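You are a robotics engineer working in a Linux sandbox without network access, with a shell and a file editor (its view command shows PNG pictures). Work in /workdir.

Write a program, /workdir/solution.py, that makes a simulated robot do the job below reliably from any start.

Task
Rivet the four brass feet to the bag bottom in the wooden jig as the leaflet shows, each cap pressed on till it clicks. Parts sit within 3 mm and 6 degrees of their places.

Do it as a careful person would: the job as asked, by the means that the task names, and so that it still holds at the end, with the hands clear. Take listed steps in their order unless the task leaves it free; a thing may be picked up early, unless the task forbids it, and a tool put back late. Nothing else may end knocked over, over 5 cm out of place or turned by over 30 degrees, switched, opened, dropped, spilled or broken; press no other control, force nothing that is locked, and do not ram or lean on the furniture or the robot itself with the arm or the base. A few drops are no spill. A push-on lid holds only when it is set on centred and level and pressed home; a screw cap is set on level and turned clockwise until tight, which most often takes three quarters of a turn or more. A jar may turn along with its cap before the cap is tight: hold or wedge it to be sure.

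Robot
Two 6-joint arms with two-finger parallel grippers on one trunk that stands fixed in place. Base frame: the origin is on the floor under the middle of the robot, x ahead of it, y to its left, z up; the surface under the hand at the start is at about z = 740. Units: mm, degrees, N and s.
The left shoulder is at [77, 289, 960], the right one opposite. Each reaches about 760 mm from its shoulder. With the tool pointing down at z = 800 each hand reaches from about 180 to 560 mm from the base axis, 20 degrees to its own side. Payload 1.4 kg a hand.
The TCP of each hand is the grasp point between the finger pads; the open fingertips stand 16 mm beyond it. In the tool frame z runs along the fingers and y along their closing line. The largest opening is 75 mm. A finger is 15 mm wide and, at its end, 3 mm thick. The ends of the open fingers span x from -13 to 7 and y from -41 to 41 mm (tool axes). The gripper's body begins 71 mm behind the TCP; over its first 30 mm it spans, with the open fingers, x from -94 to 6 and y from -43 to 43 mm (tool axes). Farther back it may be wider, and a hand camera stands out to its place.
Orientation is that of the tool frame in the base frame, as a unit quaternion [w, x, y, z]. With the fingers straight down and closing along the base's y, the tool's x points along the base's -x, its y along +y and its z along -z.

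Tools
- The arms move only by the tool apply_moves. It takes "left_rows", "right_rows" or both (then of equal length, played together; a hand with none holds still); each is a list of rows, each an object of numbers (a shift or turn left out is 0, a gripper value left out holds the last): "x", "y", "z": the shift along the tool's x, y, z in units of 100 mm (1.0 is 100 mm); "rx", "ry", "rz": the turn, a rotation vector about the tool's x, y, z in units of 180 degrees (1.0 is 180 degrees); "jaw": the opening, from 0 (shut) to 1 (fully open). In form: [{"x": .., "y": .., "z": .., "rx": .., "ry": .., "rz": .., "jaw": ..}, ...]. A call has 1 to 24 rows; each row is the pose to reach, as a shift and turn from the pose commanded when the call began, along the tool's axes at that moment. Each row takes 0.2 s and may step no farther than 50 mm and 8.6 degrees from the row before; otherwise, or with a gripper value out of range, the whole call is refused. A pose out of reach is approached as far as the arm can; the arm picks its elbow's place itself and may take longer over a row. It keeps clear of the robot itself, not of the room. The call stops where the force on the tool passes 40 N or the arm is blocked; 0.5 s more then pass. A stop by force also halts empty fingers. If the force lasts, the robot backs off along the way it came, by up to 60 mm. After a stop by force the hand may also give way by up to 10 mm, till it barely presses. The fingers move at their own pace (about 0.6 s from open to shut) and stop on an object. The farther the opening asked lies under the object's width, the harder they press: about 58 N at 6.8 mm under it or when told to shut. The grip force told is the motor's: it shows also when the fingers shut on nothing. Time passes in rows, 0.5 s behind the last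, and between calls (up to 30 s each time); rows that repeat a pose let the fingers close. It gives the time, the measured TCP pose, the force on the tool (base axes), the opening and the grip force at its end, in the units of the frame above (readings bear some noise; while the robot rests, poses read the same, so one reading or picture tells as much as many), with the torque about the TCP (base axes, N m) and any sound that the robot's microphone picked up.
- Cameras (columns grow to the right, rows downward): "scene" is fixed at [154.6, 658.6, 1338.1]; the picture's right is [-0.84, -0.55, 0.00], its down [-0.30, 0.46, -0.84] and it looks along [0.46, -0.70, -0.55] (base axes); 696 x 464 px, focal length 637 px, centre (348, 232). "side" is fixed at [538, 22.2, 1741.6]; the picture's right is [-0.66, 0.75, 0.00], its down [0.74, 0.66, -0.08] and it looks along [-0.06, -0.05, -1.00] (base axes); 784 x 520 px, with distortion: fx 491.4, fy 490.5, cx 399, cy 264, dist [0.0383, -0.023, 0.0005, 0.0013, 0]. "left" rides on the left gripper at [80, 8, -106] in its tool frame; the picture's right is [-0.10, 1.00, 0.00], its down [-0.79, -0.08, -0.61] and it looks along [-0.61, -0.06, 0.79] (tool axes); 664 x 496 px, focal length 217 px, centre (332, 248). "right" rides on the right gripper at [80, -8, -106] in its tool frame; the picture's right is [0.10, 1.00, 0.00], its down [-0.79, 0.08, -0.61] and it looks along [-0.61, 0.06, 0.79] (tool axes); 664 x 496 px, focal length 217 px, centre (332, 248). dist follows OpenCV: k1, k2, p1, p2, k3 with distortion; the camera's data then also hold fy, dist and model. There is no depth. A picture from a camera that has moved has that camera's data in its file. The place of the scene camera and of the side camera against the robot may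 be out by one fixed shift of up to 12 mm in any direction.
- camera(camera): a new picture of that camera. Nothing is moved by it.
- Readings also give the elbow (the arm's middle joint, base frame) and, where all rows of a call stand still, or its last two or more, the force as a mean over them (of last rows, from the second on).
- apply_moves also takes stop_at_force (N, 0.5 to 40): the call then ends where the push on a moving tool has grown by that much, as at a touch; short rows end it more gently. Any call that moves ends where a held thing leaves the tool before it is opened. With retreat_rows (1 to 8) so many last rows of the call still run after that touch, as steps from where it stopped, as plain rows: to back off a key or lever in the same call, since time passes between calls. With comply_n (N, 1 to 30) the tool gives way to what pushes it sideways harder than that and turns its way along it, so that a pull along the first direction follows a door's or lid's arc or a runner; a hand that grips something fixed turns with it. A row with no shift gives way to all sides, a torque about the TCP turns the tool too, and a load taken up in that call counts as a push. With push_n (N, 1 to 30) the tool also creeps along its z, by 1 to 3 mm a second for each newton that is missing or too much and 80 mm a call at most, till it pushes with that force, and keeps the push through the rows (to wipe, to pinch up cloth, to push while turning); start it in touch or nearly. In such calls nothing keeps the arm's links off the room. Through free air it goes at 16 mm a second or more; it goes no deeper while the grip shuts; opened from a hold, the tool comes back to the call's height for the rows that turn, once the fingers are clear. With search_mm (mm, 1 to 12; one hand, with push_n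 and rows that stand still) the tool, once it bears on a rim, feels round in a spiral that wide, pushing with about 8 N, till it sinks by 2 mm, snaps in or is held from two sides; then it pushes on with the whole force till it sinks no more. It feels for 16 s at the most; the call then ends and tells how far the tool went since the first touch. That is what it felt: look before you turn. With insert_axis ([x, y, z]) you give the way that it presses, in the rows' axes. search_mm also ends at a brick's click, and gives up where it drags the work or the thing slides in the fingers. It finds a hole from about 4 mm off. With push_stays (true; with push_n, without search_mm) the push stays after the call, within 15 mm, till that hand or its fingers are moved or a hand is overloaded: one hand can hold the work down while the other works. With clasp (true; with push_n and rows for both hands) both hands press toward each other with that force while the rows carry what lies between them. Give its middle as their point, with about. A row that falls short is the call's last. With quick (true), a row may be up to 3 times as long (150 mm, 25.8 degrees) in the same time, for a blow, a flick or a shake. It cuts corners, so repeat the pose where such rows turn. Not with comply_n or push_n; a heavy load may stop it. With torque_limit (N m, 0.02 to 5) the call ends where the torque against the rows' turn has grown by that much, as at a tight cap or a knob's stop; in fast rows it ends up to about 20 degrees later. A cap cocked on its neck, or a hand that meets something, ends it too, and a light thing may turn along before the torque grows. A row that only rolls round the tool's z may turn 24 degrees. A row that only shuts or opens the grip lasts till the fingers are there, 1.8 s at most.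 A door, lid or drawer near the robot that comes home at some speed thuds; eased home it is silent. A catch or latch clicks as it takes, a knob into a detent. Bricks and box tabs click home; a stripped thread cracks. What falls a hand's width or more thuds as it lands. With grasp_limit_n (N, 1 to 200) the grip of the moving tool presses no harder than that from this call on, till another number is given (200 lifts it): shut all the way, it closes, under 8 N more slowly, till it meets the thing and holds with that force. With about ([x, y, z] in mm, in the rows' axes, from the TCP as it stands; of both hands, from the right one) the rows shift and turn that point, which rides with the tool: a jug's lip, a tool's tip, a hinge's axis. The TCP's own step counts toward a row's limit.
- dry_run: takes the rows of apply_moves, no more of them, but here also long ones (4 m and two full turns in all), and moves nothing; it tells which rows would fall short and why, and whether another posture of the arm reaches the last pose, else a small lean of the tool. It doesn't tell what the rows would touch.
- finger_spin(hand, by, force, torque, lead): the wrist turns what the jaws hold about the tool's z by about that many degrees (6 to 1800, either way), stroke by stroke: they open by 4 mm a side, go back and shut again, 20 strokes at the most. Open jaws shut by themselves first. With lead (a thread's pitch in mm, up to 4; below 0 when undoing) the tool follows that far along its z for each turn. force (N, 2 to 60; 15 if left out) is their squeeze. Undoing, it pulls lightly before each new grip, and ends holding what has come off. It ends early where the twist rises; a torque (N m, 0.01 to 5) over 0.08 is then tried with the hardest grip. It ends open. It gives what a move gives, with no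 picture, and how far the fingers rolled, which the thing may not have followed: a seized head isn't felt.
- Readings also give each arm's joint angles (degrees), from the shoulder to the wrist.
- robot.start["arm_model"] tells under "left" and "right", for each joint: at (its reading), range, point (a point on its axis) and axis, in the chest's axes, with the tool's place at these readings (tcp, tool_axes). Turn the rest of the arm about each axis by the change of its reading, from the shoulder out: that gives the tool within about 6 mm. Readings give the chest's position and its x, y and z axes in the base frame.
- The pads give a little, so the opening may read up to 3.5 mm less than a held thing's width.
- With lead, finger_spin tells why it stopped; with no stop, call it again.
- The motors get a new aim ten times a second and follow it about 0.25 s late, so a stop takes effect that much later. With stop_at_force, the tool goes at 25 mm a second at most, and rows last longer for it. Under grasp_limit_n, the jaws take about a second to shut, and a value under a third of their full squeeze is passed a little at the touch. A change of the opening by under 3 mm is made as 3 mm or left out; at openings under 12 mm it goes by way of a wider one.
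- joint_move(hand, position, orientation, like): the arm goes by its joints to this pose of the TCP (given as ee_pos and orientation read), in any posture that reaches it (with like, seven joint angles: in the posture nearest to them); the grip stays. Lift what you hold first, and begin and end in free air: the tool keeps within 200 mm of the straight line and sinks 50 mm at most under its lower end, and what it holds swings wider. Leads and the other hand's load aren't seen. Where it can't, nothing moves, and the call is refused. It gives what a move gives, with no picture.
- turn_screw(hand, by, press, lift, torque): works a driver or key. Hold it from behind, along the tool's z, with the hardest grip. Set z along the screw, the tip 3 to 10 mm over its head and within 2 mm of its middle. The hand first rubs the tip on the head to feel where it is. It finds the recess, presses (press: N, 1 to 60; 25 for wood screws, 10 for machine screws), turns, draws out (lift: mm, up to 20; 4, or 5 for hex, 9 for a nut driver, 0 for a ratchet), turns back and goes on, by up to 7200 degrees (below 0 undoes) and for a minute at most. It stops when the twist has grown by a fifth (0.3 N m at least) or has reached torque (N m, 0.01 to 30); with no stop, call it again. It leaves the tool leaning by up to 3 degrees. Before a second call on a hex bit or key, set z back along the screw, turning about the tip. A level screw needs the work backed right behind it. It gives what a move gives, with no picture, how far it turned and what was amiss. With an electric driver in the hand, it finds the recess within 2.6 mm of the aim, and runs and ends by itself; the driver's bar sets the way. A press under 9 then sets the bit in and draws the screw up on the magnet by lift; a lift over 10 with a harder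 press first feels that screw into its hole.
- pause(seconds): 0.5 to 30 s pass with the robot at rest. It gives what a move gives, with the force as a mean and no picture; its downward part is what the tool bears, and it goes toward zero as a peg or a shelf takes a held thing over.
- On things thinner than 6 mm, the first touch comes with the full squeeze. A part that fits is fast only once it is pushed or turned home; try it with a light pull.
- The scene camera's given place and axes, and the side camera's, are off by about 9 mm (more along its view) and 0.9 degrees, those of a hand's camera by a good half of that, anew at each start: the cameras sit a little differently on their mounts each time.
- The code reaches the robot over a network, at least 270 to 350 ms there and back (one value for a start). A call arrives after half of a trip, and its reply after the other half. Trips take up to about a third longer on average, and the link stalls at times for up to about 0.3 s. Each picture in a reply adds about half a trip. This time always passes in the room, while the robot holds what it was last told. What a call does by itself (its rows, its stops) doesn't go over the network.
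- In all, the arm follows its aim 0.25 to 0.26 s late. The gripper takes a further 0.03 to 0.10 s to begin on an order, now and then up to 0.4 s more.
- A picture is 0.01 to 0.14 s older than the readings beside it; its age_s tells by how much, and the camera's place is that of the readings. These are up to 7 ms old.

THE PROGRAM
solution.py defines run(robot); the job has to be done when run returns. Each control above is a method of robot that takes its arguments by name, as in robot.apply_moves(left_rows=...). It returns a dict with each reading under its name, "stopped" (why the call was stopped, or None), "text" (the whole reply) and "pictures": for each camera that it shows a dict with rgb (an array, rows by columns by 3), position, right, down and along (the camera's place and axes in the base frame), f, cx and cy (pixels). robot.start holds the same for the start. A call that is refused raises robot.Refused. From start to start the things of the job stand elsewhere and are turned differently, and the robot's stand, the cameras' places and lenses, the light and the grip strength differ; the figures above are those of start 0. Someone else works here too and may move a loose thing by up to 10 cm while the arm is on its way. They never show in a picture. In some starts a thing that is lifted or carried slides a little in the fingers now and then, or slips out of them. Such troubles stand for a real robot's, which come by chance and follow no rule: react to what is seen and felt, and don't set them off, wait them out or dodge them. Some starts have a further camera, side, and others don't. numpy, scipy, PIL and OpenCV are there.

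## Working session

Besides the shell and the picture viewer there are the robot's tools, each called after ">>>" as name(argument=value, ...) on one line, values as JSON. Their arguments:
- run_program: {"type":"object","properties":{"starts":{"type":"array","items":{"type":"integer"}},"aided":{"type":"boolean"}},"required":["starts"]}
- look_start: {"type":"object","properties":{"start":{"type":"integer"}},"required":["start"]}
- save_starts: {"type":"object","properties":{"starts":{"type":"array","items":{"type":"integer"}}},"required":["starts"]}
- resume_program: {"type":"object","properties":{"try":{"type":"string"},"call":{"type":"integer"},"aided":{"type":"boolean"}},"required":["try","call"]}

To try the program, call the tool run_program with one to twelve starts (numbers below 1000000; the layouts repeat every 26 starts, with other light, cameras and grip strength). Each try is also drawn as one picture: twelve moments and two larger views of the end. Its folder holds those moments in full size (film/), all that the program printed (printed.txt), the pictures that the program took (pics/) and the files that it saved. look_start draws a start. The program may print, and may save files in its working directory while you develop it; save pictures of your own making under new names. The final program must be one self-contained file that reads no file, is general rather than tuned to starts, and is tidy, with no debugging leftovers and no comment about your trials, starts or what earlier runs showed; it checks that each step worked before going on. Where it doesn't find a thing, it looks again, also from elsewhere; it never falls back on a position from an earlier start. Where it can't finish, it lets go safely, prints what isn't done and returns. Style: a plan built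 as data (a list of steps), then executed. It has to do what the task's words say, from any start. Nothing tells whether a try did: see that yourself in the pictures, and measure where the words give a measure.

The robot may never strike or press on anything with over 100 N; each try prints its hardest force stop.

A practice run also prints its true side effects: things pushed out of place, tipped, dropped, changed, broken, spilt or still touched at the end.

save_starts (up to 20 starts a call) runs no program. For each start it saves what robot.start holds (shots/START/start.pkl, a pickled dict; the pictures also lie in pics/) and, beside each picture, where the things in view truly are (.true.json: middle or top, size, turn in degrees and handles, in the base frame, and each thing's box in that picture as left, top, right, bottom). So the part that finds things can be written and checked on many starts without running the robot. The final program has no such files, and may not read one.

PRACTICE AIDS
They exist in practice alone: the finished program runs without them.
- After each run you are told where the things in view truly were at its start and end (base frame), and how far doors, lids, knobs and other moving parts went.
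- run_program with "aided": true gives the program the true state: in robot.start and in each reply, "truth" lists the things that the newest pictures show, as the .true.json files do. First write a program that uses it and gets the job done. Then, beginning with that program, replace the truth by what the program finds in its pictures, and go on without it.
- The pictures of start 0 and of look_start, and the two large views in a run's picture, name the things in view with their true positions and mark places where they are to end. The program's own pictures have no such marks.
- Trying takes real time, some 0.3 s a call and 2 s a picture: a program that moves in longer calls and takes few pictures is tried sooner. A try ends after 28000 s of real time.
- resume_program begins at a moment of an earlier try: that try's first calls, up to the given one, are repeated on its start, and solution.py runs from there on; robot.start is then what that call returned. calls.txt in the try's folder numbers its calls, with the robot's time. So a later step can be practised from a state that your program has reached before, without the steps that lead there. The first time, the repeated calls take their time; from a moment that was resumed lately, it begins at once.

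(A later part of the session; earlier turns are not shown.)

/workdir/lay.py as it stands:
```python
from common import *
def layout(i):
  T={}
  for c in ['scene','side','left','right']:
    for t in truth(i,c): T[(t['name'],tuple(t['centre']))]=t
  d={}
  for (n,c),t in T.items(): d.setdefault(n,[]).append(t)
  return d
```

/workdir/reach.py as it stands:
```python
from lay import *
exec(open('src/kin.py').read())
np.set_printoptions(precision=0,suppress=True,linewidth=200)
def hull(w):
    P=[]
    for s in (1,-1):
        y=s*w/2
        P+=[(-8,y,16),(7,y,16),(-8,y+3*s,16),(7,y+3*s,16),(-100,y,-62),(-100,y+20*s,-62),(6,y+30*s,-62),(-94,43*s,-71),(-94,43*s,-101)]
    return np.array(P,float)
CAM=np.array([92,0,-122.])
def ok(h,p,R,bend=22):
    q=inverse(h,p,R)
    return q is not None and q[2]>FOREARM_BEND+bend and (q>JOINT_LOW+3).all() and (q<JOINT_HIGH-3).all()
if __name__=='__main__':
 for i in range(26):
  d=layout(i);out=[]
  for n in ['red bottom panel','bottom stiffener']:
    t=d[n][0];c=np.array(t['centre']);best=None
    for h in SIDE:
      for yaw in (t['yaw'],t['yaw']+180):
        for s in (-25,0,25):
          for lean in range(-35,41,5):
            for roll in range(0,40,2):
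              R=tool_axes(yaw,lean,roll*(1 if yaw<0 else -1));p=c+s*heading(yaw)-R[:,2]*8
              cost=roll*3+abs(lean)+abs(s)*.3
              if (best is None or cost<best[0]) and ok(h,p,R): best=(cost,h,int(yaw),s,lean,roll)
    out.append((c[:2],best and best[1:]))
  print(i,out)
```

```bash
cd /workdir/src; cat hands.py holds.py
```

```text
FEELERS = np.vstack([np.zeros((2, 3)), ring(1.6, 5)[0][[0, 2, 4, 1, 3]]])


def spread_in(R, shifts, turns):
    """The covariance of a pose from its spreads along and about the axes R."""
    root = np.kron(np.eye(2), R) * np.concatenate([shifts, turns])
    return root @ root.T


def refit(bench, views, thing, reach):
    """Sets a lying thing's pose by close views; tells whether they show it within reach of its place."""
    if not views:
        return False
    if isinstance(thing, Part):
        rough, _ = best_pose(views, thing, [thing.pose], grid(reach, 0.7))
        pose, share, count = fit_thing(views, thing, rough, bench.things, lying(2.0, 4.0), (3, 2, 2))
    else:
        pose, share, count = find_flat(views, thing, thing.pose, bench.things, reach, 4.0)
    if share >= 0.55 and count >= 10:
        thing.pose = pose
    return thing.pose is pose


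def is_gone(bench, views, part):
    """Whether the views show a part's place without the part."""
    _, share, count = fit_thing(views, part, part.pose, bench.things, (1.0, 1.0, 1.0, 4.0, 4.0, 1e-3), (2, 2))
    return count > 60 and share < 0.45


def look_at(bench, arm, target, distance, swing=0.0, lean=15.0):
    """A list of one view of the target, or of none where the arm has no viewpoint for it."""
    pose = viewpoint(arm, np.array(target, float), distance, bench.things, swing, lean)
    if pose is None:
        return []
    travel(arm, pose, bench.things)
    return [bench.look(arm)]


def see_load(bench, arm):
    """Looks whether the held thing has slid or swung in the fingers, and measures how it sits there now."""
    thing, view = arm.load, bench.look(arm)
    axes, pads = arm.tool.R, arm.tool(PAD_MIDDLE)
    swung = [Pose(pads).moved(turn=axes[:, 1] * angle) @ Pose(-pads) @ thing.pose for angle in (0, -4, 4, -8, 8, -13, 13, -20, 20)]
    if isinstance(thing, Part):
        options = [(evidence(view, thing, [bench.jig], pose.moved(-UP * drop)) - 0.1 * k, pose.moved(-UP * drop))
                   for k, pose in enumerate(swung) for drop in range(-3, 11)]
        score, slid = max(options, key=lambda option: option[0])
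        if score > max(score for score, _ in options[1:6]) + 4.0:
            thing.pose = fit_thing([view], thing, slid, [], spread_in(axes, (0.5, 0.3, 1.0), (0.3, 2.0, 0.3)), (2, 2))[0]
    else:
        spread = spread_in(axes, (2.0, 0.6, 1.0), (2.0, 2.0, 1.0))
        pose, share, _ = fit_thing([view], thing, thing.pose, bench.things, spread, (4, 3, 2, 2))
        if share < 0.65:
            rough, _ = best_pose([view], thing, swung, grid(12.0, 1.0, axes.T[::2]))
            slid, better, _ = fit_thing([view], thing, rough, bench.things, spread, (3, 2, 2))
            pose = slid if better > share + 0.15 else pose
        thing.pose = pose
    arm.grip = arm.tool.inv() @ thing.pose


def take(bench, thing, hold):
    """Looks, and closes on the thing; raises Lost where it is gone."""
    arm = hold.arm
    thing.pose, arm.jaw = hold.pose, thing.approach

    def tool(height):
        closed = thing.pose @ hold.grip.inv()
        return closed.moved(upward(closed) * height)

    travel(arm, tool(30.0 + thing.height), bench.things)
    seen = refit(bench, [bench.look(arm)], thing, 12.0)
    if not seen:
        if not refit(bench, look_at(bench, arm, thing.pose.p, 200.0), thing, 12.0):
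            raise Lost(thing)
        travel(arm, tool(30.0 + thing.height), bench.things)
    arm.glide(tool(14.0), 8.0)
    if seen and not refit(bench, [bench.look(arm, False)], thing, 3.0):
        arm.glide(tool(30.0 + thing.height))
        if not refit(bench, [bench.look(arm)], thing, 3.0):
            raise Lost(thing)
        arm.glide(tool(14.0), 8.0)
    arm.settle(tool(0.0), 1.3)
    if arm.miss(tool(0.0)) > 4.5:
        raise Trouble(f"the fingers do not get to the {thing.name}")
    if isinstance(thing, Plate) and room(tool(-1.5), thing.approach, [other for other in bench.things if other is not thing]) < 0.0:
        arm.glide(tool(-4.0), 3.0, True)
    arm.set_jaw(0.0, grasp_limit_n=thing.squeeze)
    arm.load, arm.grip = thing, arm.tool.inv() @ thing.pose
    arm.grip.p[1] = hold.grip.p[1]
    arm.check_load()
    spread = spread_in(arm.tool.R, (1.5, 0.4, 0.8), (0.3, 0.3, 1.0)) if isinstance(thing, Part) else lying(2.0, 2.0)
    view = bench.look(arm)
    pose, share, _ = fit_thing([view], thing, thing.pose, bench.things, spread, (3, 2, 2))
    if share > 0.5:
        thing.pose, arm.grip = pose, arm.tool.inv() @ pose


def lift(bench, arm):
    arm.glide(arm.tool.moved(UP * 22.0), 8.0)
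    see_load(bench, arm)


def let_go(arm):
    """Opens the fingers and lifts them clear."""
    opening, arm.load = arm.load.release, None
    arm.set_jaw(opening)
    rise(arm, 30.0, upward(arm.tool))


def put(bench, arm, seat, entry=0.0):
    """Sets the held thing down at a seat that it enters over the last entry millimetres, and keeps hold of it."""
    thing = arm.load
    others = [other for other in bench.things if other is not thing]
    drop = 4 if isinstance(thing, Part) else 9 if entry else 16

    def plan():
        turned = best_turn(arm, thing, seat, arm.grip, thing.release, others, drop, 1.0)[1]
        if turned is None:
            raise Trouble(f"the {thing.name} can't be brought to its place as it is held")
        return turned

    def tool(height, aside=0.0):
        return seat.moved(UP * height + aside) @ arm.grip.inv()

    seat = plan()
    travel(arm, tool(entry + 20.0), bench.things)
    see_load(bench, arm)
    if arm.joints(tool(entry + 7.0)) is None:
        seat = plan()
        travel(arm, tool(entry + 20.0), bench.things)
    for aside in FEELERS:
        arm.glide(tool(entry + 7.0, aside), 5.0)
        see_load(bench, arm)
        arm.settle(tool(entry + 3.0, aside), 0.9 if entry else 3.0)
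        lowest = next((h for h in range(drop) if room(tool(h), thing.release, others) > -1.0), drop)
        arm.glide(tool(lowest - 2.5, aside), 3.0, True)
        see_load(bench, arm)
        if not entry or (thing.pose.p - seat.p)[2] < max(0.65 * entry, lowest + 2.0):
            return seat
    raise Trouble(f"the {thing.name} does not go into its place")


def press_home(bench, hold):
    """Stands the shut fingertips on a cap and presses till it clicks."""
    arm = hold.arm
    arm.jaw, clicks = 0.0, arm.clicks

    def tool(height):
        return hold.pose.moved(UP * height) @ hold.grip.inv()

    travel(arm, tool(25.0), bench.things)
    bench.look(arm)
    arm.settle(tool(8.0), 1.3)
    arm.glide(tool(-3.0), 3.0, True)
    if arm.clicks == clicks:
        arm.press(TIP_CORNERS[0], (14.0, 19.0, 25.0))
    rise(arm, 30.0)


def slide(bench, slides, way, hold):
    """Takes the rest by a rail and slides it along a way, with the plates that lie on it."""
    arm, rest = hold.arm, bench.rest
    take(bench, rest, hold)
    places = [rest.pose.inv() @ plate.pose for plate in slides.load]
    try:
        line = [arm.calibration.joints(pose.moved(UP * 0.5) @ arm.grip.inv()) for pose in way[1:]]
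        arm.follow([q for q in line if q is not None], 8.0, True)
        arm.settle(way[-1].moved(UP * 0.5) @ arm.grip.inv(), 2.5, 2, True)
        let_go(arm)
    finally:
        rest.pose = flat_pose(*rest.pose.p[:2], REST_Z, rest.pose.yaw)
        for plate, place in zip(slides.load, places):
            plate.pose = rest.pose @ place
    views = look_at(bench, arm, rest.pose.p, 220.0, 0.0, 25.0)
    for thing in [rest] + slides.load:
        refit(bench, views, thing, 12.0)


def sits_at(thing, seat):
    """Whether a thing's pose is that of its seat, however it is turned there."""
    points = HOLES if isinstance(thing, Plate) else np.array([[0.0, 0.0, 0.0], [0.0, 0.0, thing.height]])
    misfit = np.abs(thing.pose(points)[:, None] - seat(points) - 0.8 * UP).max(axis=2).min(axis=1)
    return misfit.max() < 3.0


def inspect(bench, arm, thing):
    """Measures from two sides how a thing that was just set down lies; raises Lost where it isn't seen."""
    views = [view for swing in (30.0, -30.0) for view in look_at(bench, arm, thing.pose.p, 180.0, swing)]
    rough, _ = best_pose(views, thing, [thing.pose.moved(UP * rise) for rise in np.arange(0.0, thing.entry + 1.0, 1.5)], grid(5.0, 1.0))
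    spread = (2.0, 2.0, 2.0, 3.0, 3.0, 1e-3 if isinstance(thing, Part) else 2.0)
    thing.pose, share, _ = max((fit_thing(views, thing, pose, bench.things, spread, (3, 2, 2)) for pose in (thing.pose, rough)), key=lambda fit: fit[1])
    if share < 0.55:
        raise Lost(thing)
Hold = namedtuple("Hold", "cost arm grip pose")
TIP_CORNERS = np.array([(FINGER_FRONT, 0.0, FINGER_TIP), (FINGER_BACK[0], 0.0, FINGER_TIP)])
PAD_MIDDLE = np.array([1.0, 0.0, 14.0])


def pinch(height, R, along=0.0):
    """The grip on a thing whose upright axis runs between the pads, the fingertips' ends at a height on it."""
    p = np.array([along, 0.0, 0.0]) - R @ PAD_MIDDLE
    p[2] = height - (TIP_CORNERS @ R.T)[:, 2].min()
    return Pose(p, R).inv()


def tilt_left(grip):
    """The tilt at which a part is set down from a grip: so small that it rights itself, or else on its side."""
    lean = math.degrees(math.atan2(grip.R[2, 0], -grip.R[2, 2]))
    left = lean - np.clip(lean, -25.0, 40.0)
    return left if abs(left) < 31.0 else float(np.clip(math.copysign(90.0, lean), lean - 45.0, lean + 35.0))


def grips(thing):
    """The ways to hold a thing, as its pose in the tool frame, each with how awkward it is."""
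    if isinstance(thing, Part) and not thing.upright:
        ways = [Pose(PAD_MIDDLE - UP) @ Pose(UP * thing.waist, tool_axes(0.0, lean)).inv() for lean in range(-125, 146, 5)]
        return [((tilt_left(grip) / 15.0) ** 2, grip) for grip in ways]
    if isinstance(thing, Part):
        return [((lean / 20.0) ** 2, pinch(thing.pinch_height, tool_axes(0.0, lean))) for lean in range(0, 51, 5)]
    if isinstance(thing, Rest):
        return [((lean / 25.0) ** 2 + 0.1 * (depth + 10.0) + abs(along + 45.0) / 50.0, pinch(depth, tool_axes(90.0, lean)) @ Pose((rail, -along, 0.0)))
                for lean in range(0, 46, 5) for rail in (-45.0, 45.0)
                for along, depth in ((-62.0, -10.0), (-45.0, -10.0), (-28.0, -10.0), (-3.0, -6.0), (0.0, -6.0), (3.0, -6.0))]
    end = thing.slabs[0].half[0] - 18.0
    return [(((lean + 10.0) / 25.0) ** 2 + min((roll / 4.0) ** 2, abs(roll) / 1.7) + 2.5 * math.sqrt(abs(along) / 40.0) + 1.5 * (4.5 - depth),
             pinch(thing.height - depth - thing.width / 2 * abs(math.sin(math.radians(roll))), tool_axes(0.0, lean, roll), along))
            for lean in range(-35, 31, 5) for roll in range(-27, 28, 3) for along in (-end, -20.0, 0.0, 20.0, end) for depth in (4.5, thing.height - 0.8)]


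def upward(tool):
    """The steepest way up that keeps to the planes of the pads."""
    return unit(UP - tool.R[2, 1] * tool.R[:, 1])


def strain(q):
    """How awkward a posture is: a wrist far from straight or an elbow near to it."""
    return ((q[4] - 90.0) / 50.0) ** 2 + (q[5] / 110.0) ** 2 + (q[3] / 85.0) ** 4 + (max(55.0 - q[2], 0.0) / 15.0) ** 2


def room(tool, opening, things):
    """How much room the gripper has to spare; it needs more the farther from the fingertips."""
    points = gripper_points(opening)
    need, points = 0.04 * np.linalg.norm(points[:, ::2] - PAD_MIDDLE[::2], axis=1), tool(points)
    return min((points[:, 2] - need).min() - TABLE_Z, gap_between(points, things, need + 1.0, 12.0))


def best_turn(arm, thing, pose, grip, opening, things, lift=0.0, spare=6.0, axis=UP):
    """Of the thing's turns about an axis, the best pose to hold it in, with its cost (infinite where there is none)."""
    things = [other for other in things if other is not thing]
    options = []
    for turn in thing.turns:
        turned = pose.moved(turn=axis * turn)
        q = arm.joints(turned @ grip.inv(), spare)
        if q is not None:
            options.append((strain(q), turned))
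    best = (math.inf, None)
    for cost, turned in sorted(options, key=lambda option: option[0]):
        if cost >= best[0]:
            break
        tool = turned @ grip.inv()
        if arm.joints(tool.moved(upward(tool) * (30.0 + thing.height))) is not None and room(tool.moved(UP * lift), opening, things) > 0.0:
            crowding = 1.0 / (0.3 + max(room(tool.moved(UP * (lift + 5.0)), opening + 4.0, things), 0.0) / 2.0)
            eye = tool(arm.calibration.mount.p)
            hidden = 1.0 - unhidden(turned(thing.hull[::7]) + UP * 2.0, eye, things).mean()
            best = min(best, (cost + crowding + 3.0 * hidden, turned), key=lambda option: option[0])
    return best


def best_hold(arms, thing, seat, things, most=math.inf, fall=4.0):
    """The best way to take a thing to a seat in one go, with the thing's pose as the grip takes it; it has no arm where there is none.

    A plate may be let go so far above its seat as fall says."""
    best = Hold(most, None, None, None)
    lift = 0.0 if isinstance(thing, Part) else fall
    for awkward, grip in sorted(grips(thing), key=lambda option: option[0]):
        for arm in arms:
            if awkward < best[0]:
                cost, turned = best_turn(arm, thing, thing.pose, grip, thing.approach, things, axis=thing.pose.R[:, 2])
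                if seat and awkward + cost < best[0]:
                    cost += best_turn(arm, thing, seat, grip, thing.release, things, lift)[0]
                if awkward + cost < best[0]:
                    best = Hold(awkward + cost, arm, grip, turned)
    return best


def best_press(arms, cap, things):
    """The best way to stand the front edge of the shut fingertips on a cap."""
    grips = [((lean / 20.0) ** 2, Pose(TIP_CORNERS[0]) @ Pose((-1.0, 0.0, cap.height), tool_axes(0.0, lean)).inv()) for lean in range(10, 41, 5)]
    options = [(awkward, arm, grip, *best_turn(arm, cap, cap.pose, grip, 0.0, things)) for awkward, grip in grips for arm in arms]
    return min((Hold(awkward + cost, pose and arm, grip, pose) for awkward, arm, grip, cost, pose in options), key=lambda hold: hold.cost)


class Slides:
    """The ways along which the rest can be slid with its load, on a grid of shifts and turns from its home."""
    GRID = np.stack(np.meshgrid(np.arange(-160.0, 31.0, 10.0), np.arange(-240.0, 241.0, 10.0), np.arange(-60.0, 61.0, 6.0), indexing="ij"), axis=-1)
    WEIGHTS = np.array([1.0, 1.0, 2.5])
    MOVES = np.indices((3, 3, 3)).transpose(1, 2, 3, 0) - 1
    STEPS = np.linalg.norm(MOVES * (GRID[1, 1, 1] - GRID[0, 0, 0]) * WEIGHTS, axis=3)

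    def __init__(self, rest, things):
        self.rest, self.load = rest, [thing for thing in things if rest.carries(thing)]
        self.fixed = [thing for thing in things if thing is not rest and thing not in self.load]
        gaps = self.gaps(rest.hull[::2], self.fixed)
        for plate in self.load:
            gaps = np.minimum(gaps, self.gaps((rest.pose.inv() @ plate.pose)(plate.hull[::2]), self.fixed))
        self.start = self.cell(rest.pose)
        toll = np.where(gaps > min(gaps[self.start] - 1.0, 6.0), 2.0 * np.maximum(16.0 - gaps, 0.0), np.inf)
        self.lengths, before = np.full(toll.shape, np.inf), None
        self.lengths[self.start] = 0.0
        while not np.array_equal(self.lengths, before):
            before = self.lengths
            self.lengths = np.minimum(before, ndimage.grey_erosion(before, structure=-self.STEPS, mode="nearest") + toll)

    def gaps(self, points, things):
        """The least distance from these points of the rest to the things, all over the grid."""
        distances = np.min([thing.distance(MAP) for thing in things], axis=0)
        turned = [self.rest.home.moved(turn=UP * turn)(points) - MAP[0, 0] for turn in self.GRID[0, 0, :, 2]]
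        return np.stack([ndimage.map_coordinates(distances, np.moveaxis(self.GRID[:, :, :1, :2] + at[:, :2], -1, 0) / CELL, order=0).min(axis=2)
                         for at in turned], axis=2)

    def cell(self, pose, among=True):
        misfit = np.linalg.norm((self.GRID - self.rest.home.offset_to(pose)[[0, 1, 5]]) * self.WEIGHTS, axis=3)
        return np.unravel_index(np.where(among, misfit, np.inf).argmin(), misfit.shape)

    def pose(self, cell):
        x, y, turn = self.GRID[cell]
        return self.rest.home.moved((x, y, 0.0), UP * turn)

    def way(self, cell):
        """The poses from the rest's own to a cell."""
        way, lengths = [], np.pad(self.lengths, 1, constant_values=np.inf)
        while cell != self.start:
            way.append(self.pose(cell))
            around = lengths[tuple(slice(k, k + 3) for k in cell)] + np.where(self.STEPS > 0, self.STEPS, np.inf)
            cell = tuple(cell + self.MOVES.reshape(-1, 3)[around.argmin()])
        return [self.rest.pose] + way[::-1]

    def riders(self, pose):
        """The load as it lies with the rest at a pose."""
        return [type(plate)(pose @ self.rest.pose.inv() @ plate.pose) for plate in self.load]

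    def best_drag(self, arms, way):
        """The best way to hold a rail all along a way."""
        best = Hold(math.inf, None, None, None)
        for awkward, grip in sorted(grips(self.rest), key=lambda option: option[0]):
            for arm in arms if awkward < best[0] else ():
                tools = [pose @ grip.inv() for pose in way[:-1:2] + way[-1:]]
                postures = [arm.joints(tool, 4.0) for tool in tools]
                if all(q is not None for q in postures) and awkward + max(map(strain, postures)) < best[0]:
                    ends = [best_turn(arm, self.rest, pose, grip, self.rest.approach, self.fixed + self.riders(pose))[0] for pose in (way[0], way[-1])]
                    cost = awkward + max(*map(strain, postures), *ends)
                    if cost < best[0] and all(room(tool, self.rest.width, self.fixed) > 2.0 for tool in tools):
                        best = Hold(cost, arm, grip, way[0])
        return best

    def best_for(self, arms, plate, seat, most):
        """The slide after which a plate on the rest goes best to its seat, if that costs under most: the way and the hold."""
        holds = [(awkward + best_turn(arm, plate, seat, grip, plate.release, self.fixed, 4.0)[0], arm, grip.inv())
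                 for awkward, grip in sorted(grips(plate), key=lambda option: option[0]) if awkward < 2.1 for arm in arms]
        holds = sorted((hold for hold in holds if hold[0] < 4.0), key=lambda hold: hold[0])[:14:2]
        cells = {(rows[min(k, len(rows) - 1)], y, turn) for y, turn in np.ndindex(self.lengths.shape[1:]) if y % 2 == 0
                 for rows in [np.flatnonzero(np.isfinite(self.lengths[:, y, turn]))] for k in (1, 4) if len(rows)}

        def promise(cell):
            pose = self.riders(self.pose(cell))[self.load.index(plate)].pose
            postures = [(cost, arm.joints(turned @ tool, 6.0)) for turned in (pose, pose.moved(turn=UP * 180.0)) for cost, arm, tool in holds
                        if np.linalg.norm((pose.p - arm_base(arm.hand))[:2]) < 680.0]
            return min([cost + strain(q) for cost, q in postures if q is not None], default=math.inf) + self.lengths[cell] / 120.0

        best = (most, None)
        for _, cell in sorted((promise(cell), cell) for cell in cells)[:30:2]:
            way, bother = self.way(cell), self.lengths[cell] / 120.0
            riders = self.riders(way[-1])
            cost = bother + best_hold(arms, riders[self.load.index(plate)], seat, self.fixed + riders + [Rest(way[-1])], best[0] - bother)[0]
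            if cost < best[0] - 0.5:
                drag = self.best_drag(arms, way)
                best = min(best, (cost + 0.3 * drag.cost, (way, drag)), key=lambda option: option[0])
        return best[1]
```

```bash
cd /workdir/src; cat arm.py reach.py gripper.py
```

```text
ROW_KEYS = ("x", "y", "z", "rx", "ry", "rz", "jaw")


class Trouble(Exception):
    """A step that cannot be done as things stand."""


class Lost(Trouble):
    """A thing is not where it was thought to be."""

    def __init__(self, thing):
        super().__init__(f"the {thing.name} is not where it was")
        self.thing = thing


def gravity_torques(hand, q):
    """Roughly what the arm's weight asks of each joint, in N m."""
    shoulder, elbow, wrist, knuckle, _, R = arm_points(hand, q)
    centres = np.array([(shoulder + elbow) / 2, (elbow + wrist) / 2, (wrist + knuckle) / 2, knuckle + 52.0 * R[:, 2]])
    weights = 0.0098 * np.array([1.4, 1.0, 0.45, 0.95])
    out, across = heading(-SIDE[hand] * q[0]), heading(90.0 - SIDE[hand] * q[0])
    pitching = [weights[k:] @ (centres[k:] - joint) @ out for k, joint in enumerate((shoulder, elbow, wrist))]
    rolling = SIDE[hand] * weights[3] * ((centres[3] - knuckle) @ across) * (knuckle[2] - wrist[2]) / WRIST
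    return np.array([0.0, *pitching, rolling, 0.0])


class Calibration:
    """How the true arm and its camera differ from what is read: a Kalman filter fed by pictures of known things.

    Each joint has an offset, a sag under its load, play, a gain error and a passing wobble;
    the arm's base is shifted and tilted, and the camera sits off its place."""
    JOINTS, WOBBLE, MOUNT, BASE = slice(0, 30), slice(24, 30), slice(30, 36), slice(36, 42)
    WOBBLE_SPREAD = np.array([0.05, 0.04, 0.04, 0.06, 0.07, 0.05])
    PICTURE_NOISE = np.diag([0.3, 0.3, 0.3, 0.04, 0.04, 0.04]) ** 2

    def __init__(self, hand, mount, mount_covariance):
        self.hand, self.mount = hand, mount
        usual = [(0,) * 6, (0, 0, 0, 0.6, 0.7, 0), (-0.07, 0, 0, 0, 0, 0), (0, 0, -0.3, 0, 0, 0), (0,) * 6, (0,) * 6, (0, 0, 0, 0, -1.0, 0)]
        spread = [(2.5,) * 6, (0, 0.08, 0.2, 0.4, 0.7, 0), (0.04, 0, 0, 0.03, 0.05, 0.03), (0.15, 0, 0.25, 0, 0, 0),
                  self.WOBBLE_SPREAD, (0,) * 6, (30.0, 30.0, 2.0, 0.4, 0.6, 0)]
        self.usual, self.prior = np.ravel(usual).astype(float), np.diag(np.ravel(spread) ** 2)
        self.prior[self.MOUNT, self.MOUNT] = mount_covariance
        self.forget()

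    def forget(self):
        self.x, self.P, self.last_q = self.usual.copy(), self.prior.copy(), None

    def causes(self, q, way):
        """What each joint's errors are in proportion to; way is the direction in which the joint last turned."""
        return np.array([np.ones(6), gravity_torques(self.hand, q), way * np.ones(6), np.radians(q - (0, 60, 70, 20, 90, 0)), np.ones(6)])

    def base(self, x):
        """The true placement of the arm that the readings take to stand at its place."""
        at = arm_base(self.hand)
        return Pose(at).moved(*np.split(x[self.BASE], 2)) @ Pose(-at)

    def bent(self, q, causes, x):
        return self.base(x) @ Pose(*forward(self.hand, q + np.sum(causes * x[self.JOINTS].reshape(5, 6), axis=0)))

    def tool(self, q, way):
        return self.bent(q, self.causes(q, way), self.x)

    def joints(self, pose, way=0.0):
        """The joint readings at which the tool is truly at this pose, or None."""
        pose = self.base(self.x).inv() @ pose
        q = true = inverse(self.hand, pose.p, pose.R)
        for _ in range(0 if true is None else 2):
            q = true - np.sum(self.causes(q, way) * self.x[self.JOINTS].reshape(5, 6), axis=0)
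        return q

    @property
    def camera_in_tool(self):
        return self.mount.moved(*np.split(self.x[self.MOUNT], 2))

    def eye(self, q, way):
        return self.tool(q, way) @ self.camera_in_tool

    def camera(self, q, way, x):
        """The camera's pose for the parameters x, and its derivatives by them."""
        causes = self.causes(q, way)

        def pose(y):
            return self.bent(q, causes, y) @ self.mount.moved(*np.split(y[self.MOUNT], 2))

        here = pose(x)
        return here, np.column_stack([here.offset_to(pose(x + 0.01 * e)) / 0.01 for e in np.eye(len(x))])

    def arrive(self, q):
        """Forgets the passing part of the error as far as the arm has moved."""
        keep = np.ones(len(self.x))
        keep[self.WOBBLE] = 0.0 if self.last_q is None else math.exp(-np.linalg.norm(q - self.last_q) / 25.0)
        self.x, self.P, self.last_q = self.x * keep, self.P * np.outer(keep, keep), q
        self.P[self.WOBBLE, self.WOBBLE] += np.diag((1 - keep[self.WOBBLE] ** 2) * self.WOBBLE_SPREAD ** 2)

    def expect(self, q, way):
        """The camera's expected pose and its covariance."""
        self.arrive(q)
        pose, H = self.camera(q, way, self.x)
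        return pose, H @ self.P @ H.T + self.PICTURE_NOISE

    def learn(self, q, way, pose, covariance):
        """Takes in a measured camera pose."""
        self.arrive(q)
        x = self.x
        for _ in range(3):
            here, H = self.camera(q, way, x)
            gain = self.P @ H.T @ np.linalg.inv(H @ self.P @ H.T + self.PICTURE_NOISE + covariance)
            x = self.x + gain @ (here.offset_to(pose) + H @ (x - self.x))
        rest = np.eye(len(x)) - gain @ H
        self.x, self.P = x, rest @ self.P @ rest.T + gain @ (self.PICTURE_NOISE + covariance) @ gain.T


class Arm:
    """One arm, moved in true poses of its TCP.  Its elbow is kept well bent, as a straight one swings."""
    LAG = np.array([0.12, 0.33, 0.15, 0.12, 0.18, 0.15])
    STIFFNESS = np.array([80.0, 80.0, 80.0, 10.0, 10.0, 10.0])
    STEADY_ELBOW = 34.0

    def __init__(self, robot, hand):
        self.robot, self.hand = robot, hand
        self.q, self.way = None, np.zeros(6)
        self.lag, self.droop = self.LAG, np.zeros(6)
        self.load, self.grip, self.clicks = None, None, 0
        self.read(robot.start)
        self.aim, self.jaw = self.reading, FULL_OPENING
        picture = robot.start["pictures"][hand]
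        self.given_mount = self.reading.inv() @ View(picture).given
        mount, covariance, _ = fit_mount(picture, self.given_mount, self.opening)
        self.calibration = Calibration(hand, mount, covariance)

    def read(self, reply):
        self.reply = reply
        turn = Rotation.from_quat(np.roll(reply[f"{self.hand}_orientation"], -1))
        self.opening, self.force = reply[f"{self.hand}_grip_width"], np.array(reply[f"{self.hand}_ft_force"])
        self.track(Pose(reply[f"{self.hand}_ee_pos"], turn.as_matrix()), np.delete(reply[f"{self.hand}_joint angles"], 2))
        self.listen(reply)

    def listen(self, reply):
        self.clicks += any(sound in line for line in reply["text"].splitlines() if "heard" in line for sound in ("snap", "click"))

    def check_load(self):
        """Raises Lost where the fingers' opening does not suit the load."""
        if self.load and abs(self.opening - self.load.width + 1.0) > 3.0 + 0.05 * self.load.width:
            raise Lost(self.load)

    def track(self, reading, coarse):
        """Takes the joint angles from a reading of the TCP, which is finer than theirs."""
        fine = inverse(self.hand, reading.p, reading.R)
        q = fine if fine is not None and np.abs(fine - coarse).max() < 3.0 else coarse
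        if self.q is not None:
            self.way = np.clip(self.way + (q - self.q) / 0.25, -1.0, 1.0)
        self.reading, self.q = reading, q
        if self.load:
            self.load.pose = self.tool @ self.grip

    @property
    def tool(self):
        return self.calibration.tool(self.q, self.way)

    def joints(self, pose, spare=0.0):
        """The joint readings for a true pose; None where the arm can't take it with some degrees to spare."""
        q = self.calibration.joints(pose)
        if q is None or np.any(q < JOINT_LOW + spare / 2) or np.any(q > JOINT_HIGH - spare / 2):
            return None
        return q if q[2] > self.STEADY_ELBOW + spare else None

    def play(self, path, **options):
        """Commands these joint angles, one to a row; tells why it was stopped, if it was."""
        poses = [Pose(*forward(self.hand, q)) for q in path]
        for first in range(0, len(poses), 24):
            part = poses[first:first + 24]
            steps = [self.aim.inv() @ pose for pose in part]
            rows = [dict(zip(ROW_KEYS, map(float, [*step.p / 100, *rotvec(step.R) / 180, self.jaw / FULL_OPENING]))) for step in steps]
            self.read(self.robot.apply_moves(**{f"{self.hand}_rows": rows}, **options))
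            self.aim = self.reading if self.reply["stopped"] else part[-1]
            self.check_load()
            if self.reply["stopped"]:
                break
        return self.reply["stopped"]

    @property
    def aimed_joints(self):
        q = inverse(self.hand, self.aim.p, self.aim.R)
        return self.q if q is None else q

    def between(self, start, end, pace):
        """Joint angles after start up to end, the TCP stepping about pace at most."""
        a, b = (Pose(*forward(self.hand, q)) for q in (start, end))
        offset = a.offset_to(b)
        count = math.ceil(max(np.linalg.norm(offset[:3]) / pace, np.linalg.norm(offset[3:]) / 6.0, np.abs(end - start).max() / 5.0, 1e-6))
        return list(np.linspace(start, end, count + 1)[1:])

    def follow(self, waypoints, pace=25.0, touching=False):
        """Goes through these joint readings, leading each joint by its lag and droop, which it learns in free air."""
        path, aimed, at = [], self.aimed_joints, self.q
        for q in waypoints:
            way = np.clip((q - at) / 0.15, -1.0, 1.0)
            path += self.between(aimed, q + way * self.lag - self.droop, pace)
            aimed, at = path[-1], q
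        stopped = self.play(path + path[-1:])
        if stopped or np.linalg.norm(self.reading.p - self.aim.p) > 35.0:
            self.aim = self.reading
            raise Trouble(f"the {self.hand} arm did not get where it was sent")
        if not touching:
            miss = np.clip(self.q - at, -0.5, 0.5)
            self.droop = np.clip(self.droop + 0.3 * miss, -1.5, 1.5)
            self.lag = np.clip(self.lag - 0.12 * way * miss, 0.3 * self.LAG, 2.0 * self.LAG)

    def glide(self, goal, pace=15.0, touching=False):
        """Takes the TCP to a pose in a straight line."""
        here = self.tool
        offset = here.offset_to(goal)
        count = math.ceil(max(np.linalg.norm(offset[:3]) / pace, np.linalg.norm(offset[3:]) / 5.0, 1e-6))
        way = self.calibration.joints(goal)
        way = self.way if way is None else np.clip(self.way + (way - self.q) / 0.25, -1.0, 1.0)
        line = [self.calibration.joints(here.moved(*np.split(offset * k / count, 2)), way) for k in range(1, count + 1)]
        if any(q is None for q in line):
            raise Trouble(f"the {self.hand} arm does not reach")
        self.follow(line, 1.5 * pace, touching)

    def miss(self, goal):
        """How far the TCP is from a pose; height counts for less."""
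        return np.linalg.norm((self.tool.p - goal.p) * (1.0, 1.0, 0.5))

    def settle(self, goal, tolerance, tries=4, touching=False):
        """Nudges the TCP till it is within a tolerance of the pose."""
        for _ in range(tries):
            if self.miss(goal) > tolerance:
                self.glide(goal, 5.0, touching)

    def set_jaw(self, opening, **options):
        self.jaw = float(np.clip(opening, 0.0, FULL_OPENING))
        self.play([self.q - self.droop] * 3, **options)

    def press(self, point, forces):
        """Presses a point of the tool straight down with each force in turn till a click is heard, then eases off.

        The joints are springs, so each is aimed ahead by what it gives under the force."""
        start, clicks = self.q - self.droop, self.clicks
        heights = [Pose(*forward(self.hand, self.q + change))(point)[2] for change in np.vstack([np.zeros(6), 0.01 * np.eye(6)])]
        levers = np.degrees(heights[0] - np.array(heights[1:])) / 10.0
        for force in forces:
            if self.play(self.between(self.aimed_joints, start + np.degrees(force * levers / self.STIFFNESS), 6.0)) or self.clicks > clicks:
                break
        self.play(self.between(self.aimed_joints, start, 12.0))

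    def lower_to_touch(self):
        line = [self.calibration.joints(self.tool.moved(-UP * depth)) for depth in np.arange(5.0, 120.0, 5.0)]
        self.play([q for q in line if q is not None] or [self.q], stop_at_force=5.0)

    def regain_aim(self):
        """After a stop the aim is known only roughly; this sets it anew, in free air.  The other arm then needs the same."""
        self.aim = self.reading
        self.read(self.robot.joint_move(hand=self.hand, position=self.reply[f"{self.hand}_ee_pos"], like=self.reply[f"{self.hand}_joint angles"],
                                        orientation=self.reply[f"{self.hand}_orientation"]))

    def photograph(self):
        """A picture from the hand, with the camera where it is expected."""
        reply = self.robot.camera(camera=self.hand)
        self.listen(reply)
        view = View(reply["pictures"][self.hand])
        self.track(view.given @ self.given_mount.inv(), self.q)
        view.hidden = view.outline_mask(gripper_solids(self.opening), 2, self.calibration.camera_in_tool)
        view.posture = (self.q, self.way)
        view.pose = self.calibration.eye(*view.posture)
        return view.balance()
SIGHT_LINE = rot([0, 1, 0], -13.0) @ UP
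PARKED = np.array([300.0, 430.0, 930.0])


def gap_between(points, things, need=0.0, table=40.0):
    """The least distance from these points to the things, less what each point needs; distances over table don't matter."""
    need, gap = need * np.ones(len(points)), table
    for thing in things:
        near = ((np.linalg.norm(points - thing.pose.p, axis=1) - need < thing.extent + gap)
                & (points[:, 2] - need < thing.pose(thing.hull)[:, 2].max() + gap))
        if near.any():
            gap = min(gap, (thing.distance(points[near]) - need[near]).min())
    return gap


def clearance(points, things):
    """The least distance from these points to the table and the things."""
    return gap_between(points, things, 0.0, points[:, 2].min() - TABLE_Z)


def azimuth(arm, point):
    x, y, _ = point - arm_base(arm.hand)
    return math.degrees(math.atan2(y, x))


def outline_of(arm, opening=None):
    """Points of the gripper and of what it holds, in the tool frame."""
    points = gripper_points(max(arm.opening, arm.jaw) if opening is None else opening)
    return np.vstack([points, arm.grip(arm.load.hull)]) if arm.load else points


def raised(arm, pose, height):
    """Joint readings for the pose lifted to a height, and drawn toward the shoulder as far as reach demands."""
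    inward = -heading(azimuth(arm, pose.p))
    rise = max(height - pose.p[2], 0.0)
    choices = (arm.joints(pose.moved(UP * rise + inward * rise * share)) for share in (0.0, 0.15, 0.4, 0.8))
    return next((q for q in choices if q is not None), None)


def rise(arm, height, way=UP):
    q = raised(arm, arm.tool.moved((way - UP) * height), arm.tool.p[2] + way[2] * height)
    if q is not None:
        arm.follow([q], 12.0, True)


def travel(arm, goal, things, margin=15.0):
    """Takes the tool to a pose through free air, over the things if need be."""
    things = [thing for thing in things if thing is not arm.load]
    points, here, end = outline_of(arm), arm.tool, arm.joints(goal)
    if end is None:
        raise Trouble(f"the {arm.hand} arm does not reach")
    room = [clearance(pose(points), things) - 1.0 for pose in (here, goal)]

    def clear(start, stop):
        for q in arm.between(start, stop, 12.0):
            pose = arm.calibration.tool(q, 0.0)
            wanted = min(margin, *(gap + 0.25 * np.linalg.norm(pose.p - at.p) for gap, at in zip(room, (here, goal))))
            if clearance(pose(points), things) < wanted - 1.0:
                return False
        return True

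    for height in TABLE_Z + np.array([0.0, 75.0, 100.0, 130.0, 170.0]):
        stops = [arm.q] + [raised(arm, pose, height) for pose in (here, goal) if pose.p[2] < height - 5.0] + [end]
        if all(q is not None for q in stops) and all(clear(*leg) for leg in zip(stops, stops[1:])):
            return arm.follow(stops[1:], 30.0)
    raise Trouble(f"no free way for the {arm.hand} arm")


def viewpoint(arm, target, distance, things, swing=0.0, lean=15.0):
    """A tool pose that shows the target clear of the fingers, about as swung from the arm's plane and as leant as asked."""
    points = outline_of(arm)
    choices = [(0.4 * abs(s - swing) + abs(l - lean), s, l) for s in range(-75, 76, 15) for l in range(-10, 46, 5)]
    for _, s, l in sorted(choices):
        R = tool_axes(azimuth(arm, target) + s * SIDE[arm.hand], l)
        pose = Pose(target - R @ (distance * SIGHT_LINE + arm.calibration.mount.p), R)
        if arm.joints(pose, 12.0) is not None and clearance(pose(points), [t for t in things if t is not arm.load]) > 25.0:
            return pose
    return None


def park(arm, things):
    place = PARKED * (1.0, SIDE[arm.hand], 1.0)
    if np.linalg.norm(arm.tool.p - place) > 60.0:
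        travel(arm, Pose(place, tool_axes(azimuth(arm, place))), things)
FULL_OPENING = 75.0
FINGER_FRONT, FINGER_TIP = 6.2, 16.0
FINGER_Z = np.array([16.0, 13.5, 8.0, 0.0, -9.0, -16.0, -24.0, -32.0, -42.0, -62.0])
FINGER_THICK = np.array([2.8, 3.4, 4.6, 6.1, 7.7, 10.4, 13.7, 17.1, 21.3, 22.0])
FINGER_BACK = np.array([-5.0, -8.0, -13.6, -21.4, -29.2, -35.4, -42.4, -49.1, -58.5, -80.0])


def finger_profile(z, values):
    return np.interp(-np.asarray(z, float), -FINGER_Z, values)


def box_points(low, high, step):
    ticks = [np.linspace(a, b, 2 + int((b - a) / step)) for a, b in zip(low, high)]
    points = np.stack(np.meshgrid(*ticks), axis=-1).reshape(-1, 3)
    return points[np.any((points == low) | (points == high), axis=1)]


def finger_points():
    """Points on a finger whose pad lies in the plane y = 0."""
    points = []
    for z in np.concatenate([np.arange(16.0, -20.0, -3.0), np.arange(-20.0, -63.0, -6.0)]):
        back, thick = finger_profile(z, FINGER_BACK), finger_profile(z, FINGER_THICK)
        for share in np.linspace(0.0, 1.0, int(min((FINGER_FRONT - back) / 3.0, 8.0)) + 1):
            x = FINGER_FRONT + share * (back - FINGER_FRONT)
            points += [(x, 0.0, z), (x, thick + share * (3.0 - thick) * 0.7, z)]
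        points += [(FINGER_FRONT, y, z) for y in np.arange(4.0, thick - 2.0, 4.0)]
    return np.array(points)


FINGER = finger_points()
HEEL = box_points((-100.0, 0.0, -72.0), (FINGER_FRONT, 22.0, -62.0), 12.0)
PALM = box_points((-94.0, -43.0, -101.0), (6.0, 43.0, -71.0), 12.0)
RACK = box_points((-10.0, -38.0, -71.0), (6.0, 38.0, -54.0), 12.0)
MOTOR = np.vstack([ring(33.0, 16, (-44.0, 0.0, z))[0] for z in (-101.0, -130.0, -160.0, -200.0)])
CAMERA_BOOM = np.vstack([np.array([92.0, 0.0, -122.0]) + box_points((-1.0,) * 3, (1.0,) * 3, 1.0) @ rot([0, 1, 0], 38.0) * 13.0,
                         np.linspace((0.0, 0.0, -140.0), (80.0, 0.0, -120.0), 8)])


def gripper_solids(opening):
    """The gripper as convex sets of points in the tool frame."""
    apart = np.array([0.0, opening / 2, 0.0])
    moving = (FINGER[FINGER[:, 2] >= -11.0], FINGER[FINGER[:, 2] <= -11.0], HEEL)
    return [(part + apart) * (1.0, side, 1.0) for part in moving for side in (1.0, -1.0)] + [RACK, PALM, MOTOR]


def gripper_points(opening):
    return np.vstack(gripper_solids(opening) + [CAMERA_BOOM])


def finger_edges(opening):
    """The fingers' outline as the hand's camera sees it."""
    def front(z):
        return np.column_stack([np.full(len(z), 6.0), opening / 2 + finger_profile(z, FINGER_THICK), z])

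    def back(z):
        return np.column_stack([finger_profile(z, FINGER_BACK), opening / 2 + np.interp(-z, (-11, 0, 32), (0.23, 0.66, 2.42)), z])

    edges = Edges([(6.4, opening / 2 + y, FINGER_TIP) for y in (0.8, 1.0, 1.2)], (0, 1, 0), -UP, DARK)
    for line, z, inward in ((front, np.linspace(13, -41, 36), -1.0), (back, np.linspace(10, -31, 20), 1.0)):
        edges = edges + Edges(line(z), line(z - 0.3) - line(z + 0.3), (0.0, inward, 0.0), DARK)
    return edges + edges.placed(Pose(R=np.diag([1.0, -1.0, 1.0])))


def fit_mount(picture, given, opening):
    """Where the camera sits on the gripper, from the open fingers in its picture: pose, covariance and share of edges met."""
    view, edges = View(picture), finger_edges(opening)
    view.image = 60.0 * np.log(view.image + 15.0)

    def sights(x):
        view.pose = given.moved(x[:3], x[3:])
        return [(view, edges, lambda y: view.project(edges.points, given.moved(y[:3], y[3:])))]

    fits = []
    for depth in (-16.0, -8.0, 0.0, 8.0, 16.0):
        view.pose = given.moved(depth * given.R[:, 2])
        shifts = grid(16.0, 0.6, given.R.T[:2])
        scores = view.edge_scores(view.project(edges.points + shifts[:, None]), edges.in_picture(view)[1], edges.tint)
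        start = np.concatenate([depth * given.R[:, 2] - shifts[scores.argmax()], np.zeros(3)])
        fits.append(fit_edges(sights, (5.0, 5.0, 5.0, 0.4, 0.4, 0.4), (6, 4, 3, 2), start))
    x, covariance, share = max(fits, key=lambda fit: fit[2])
    return given.moved(x[:3], x[3:]), covariance, share
```

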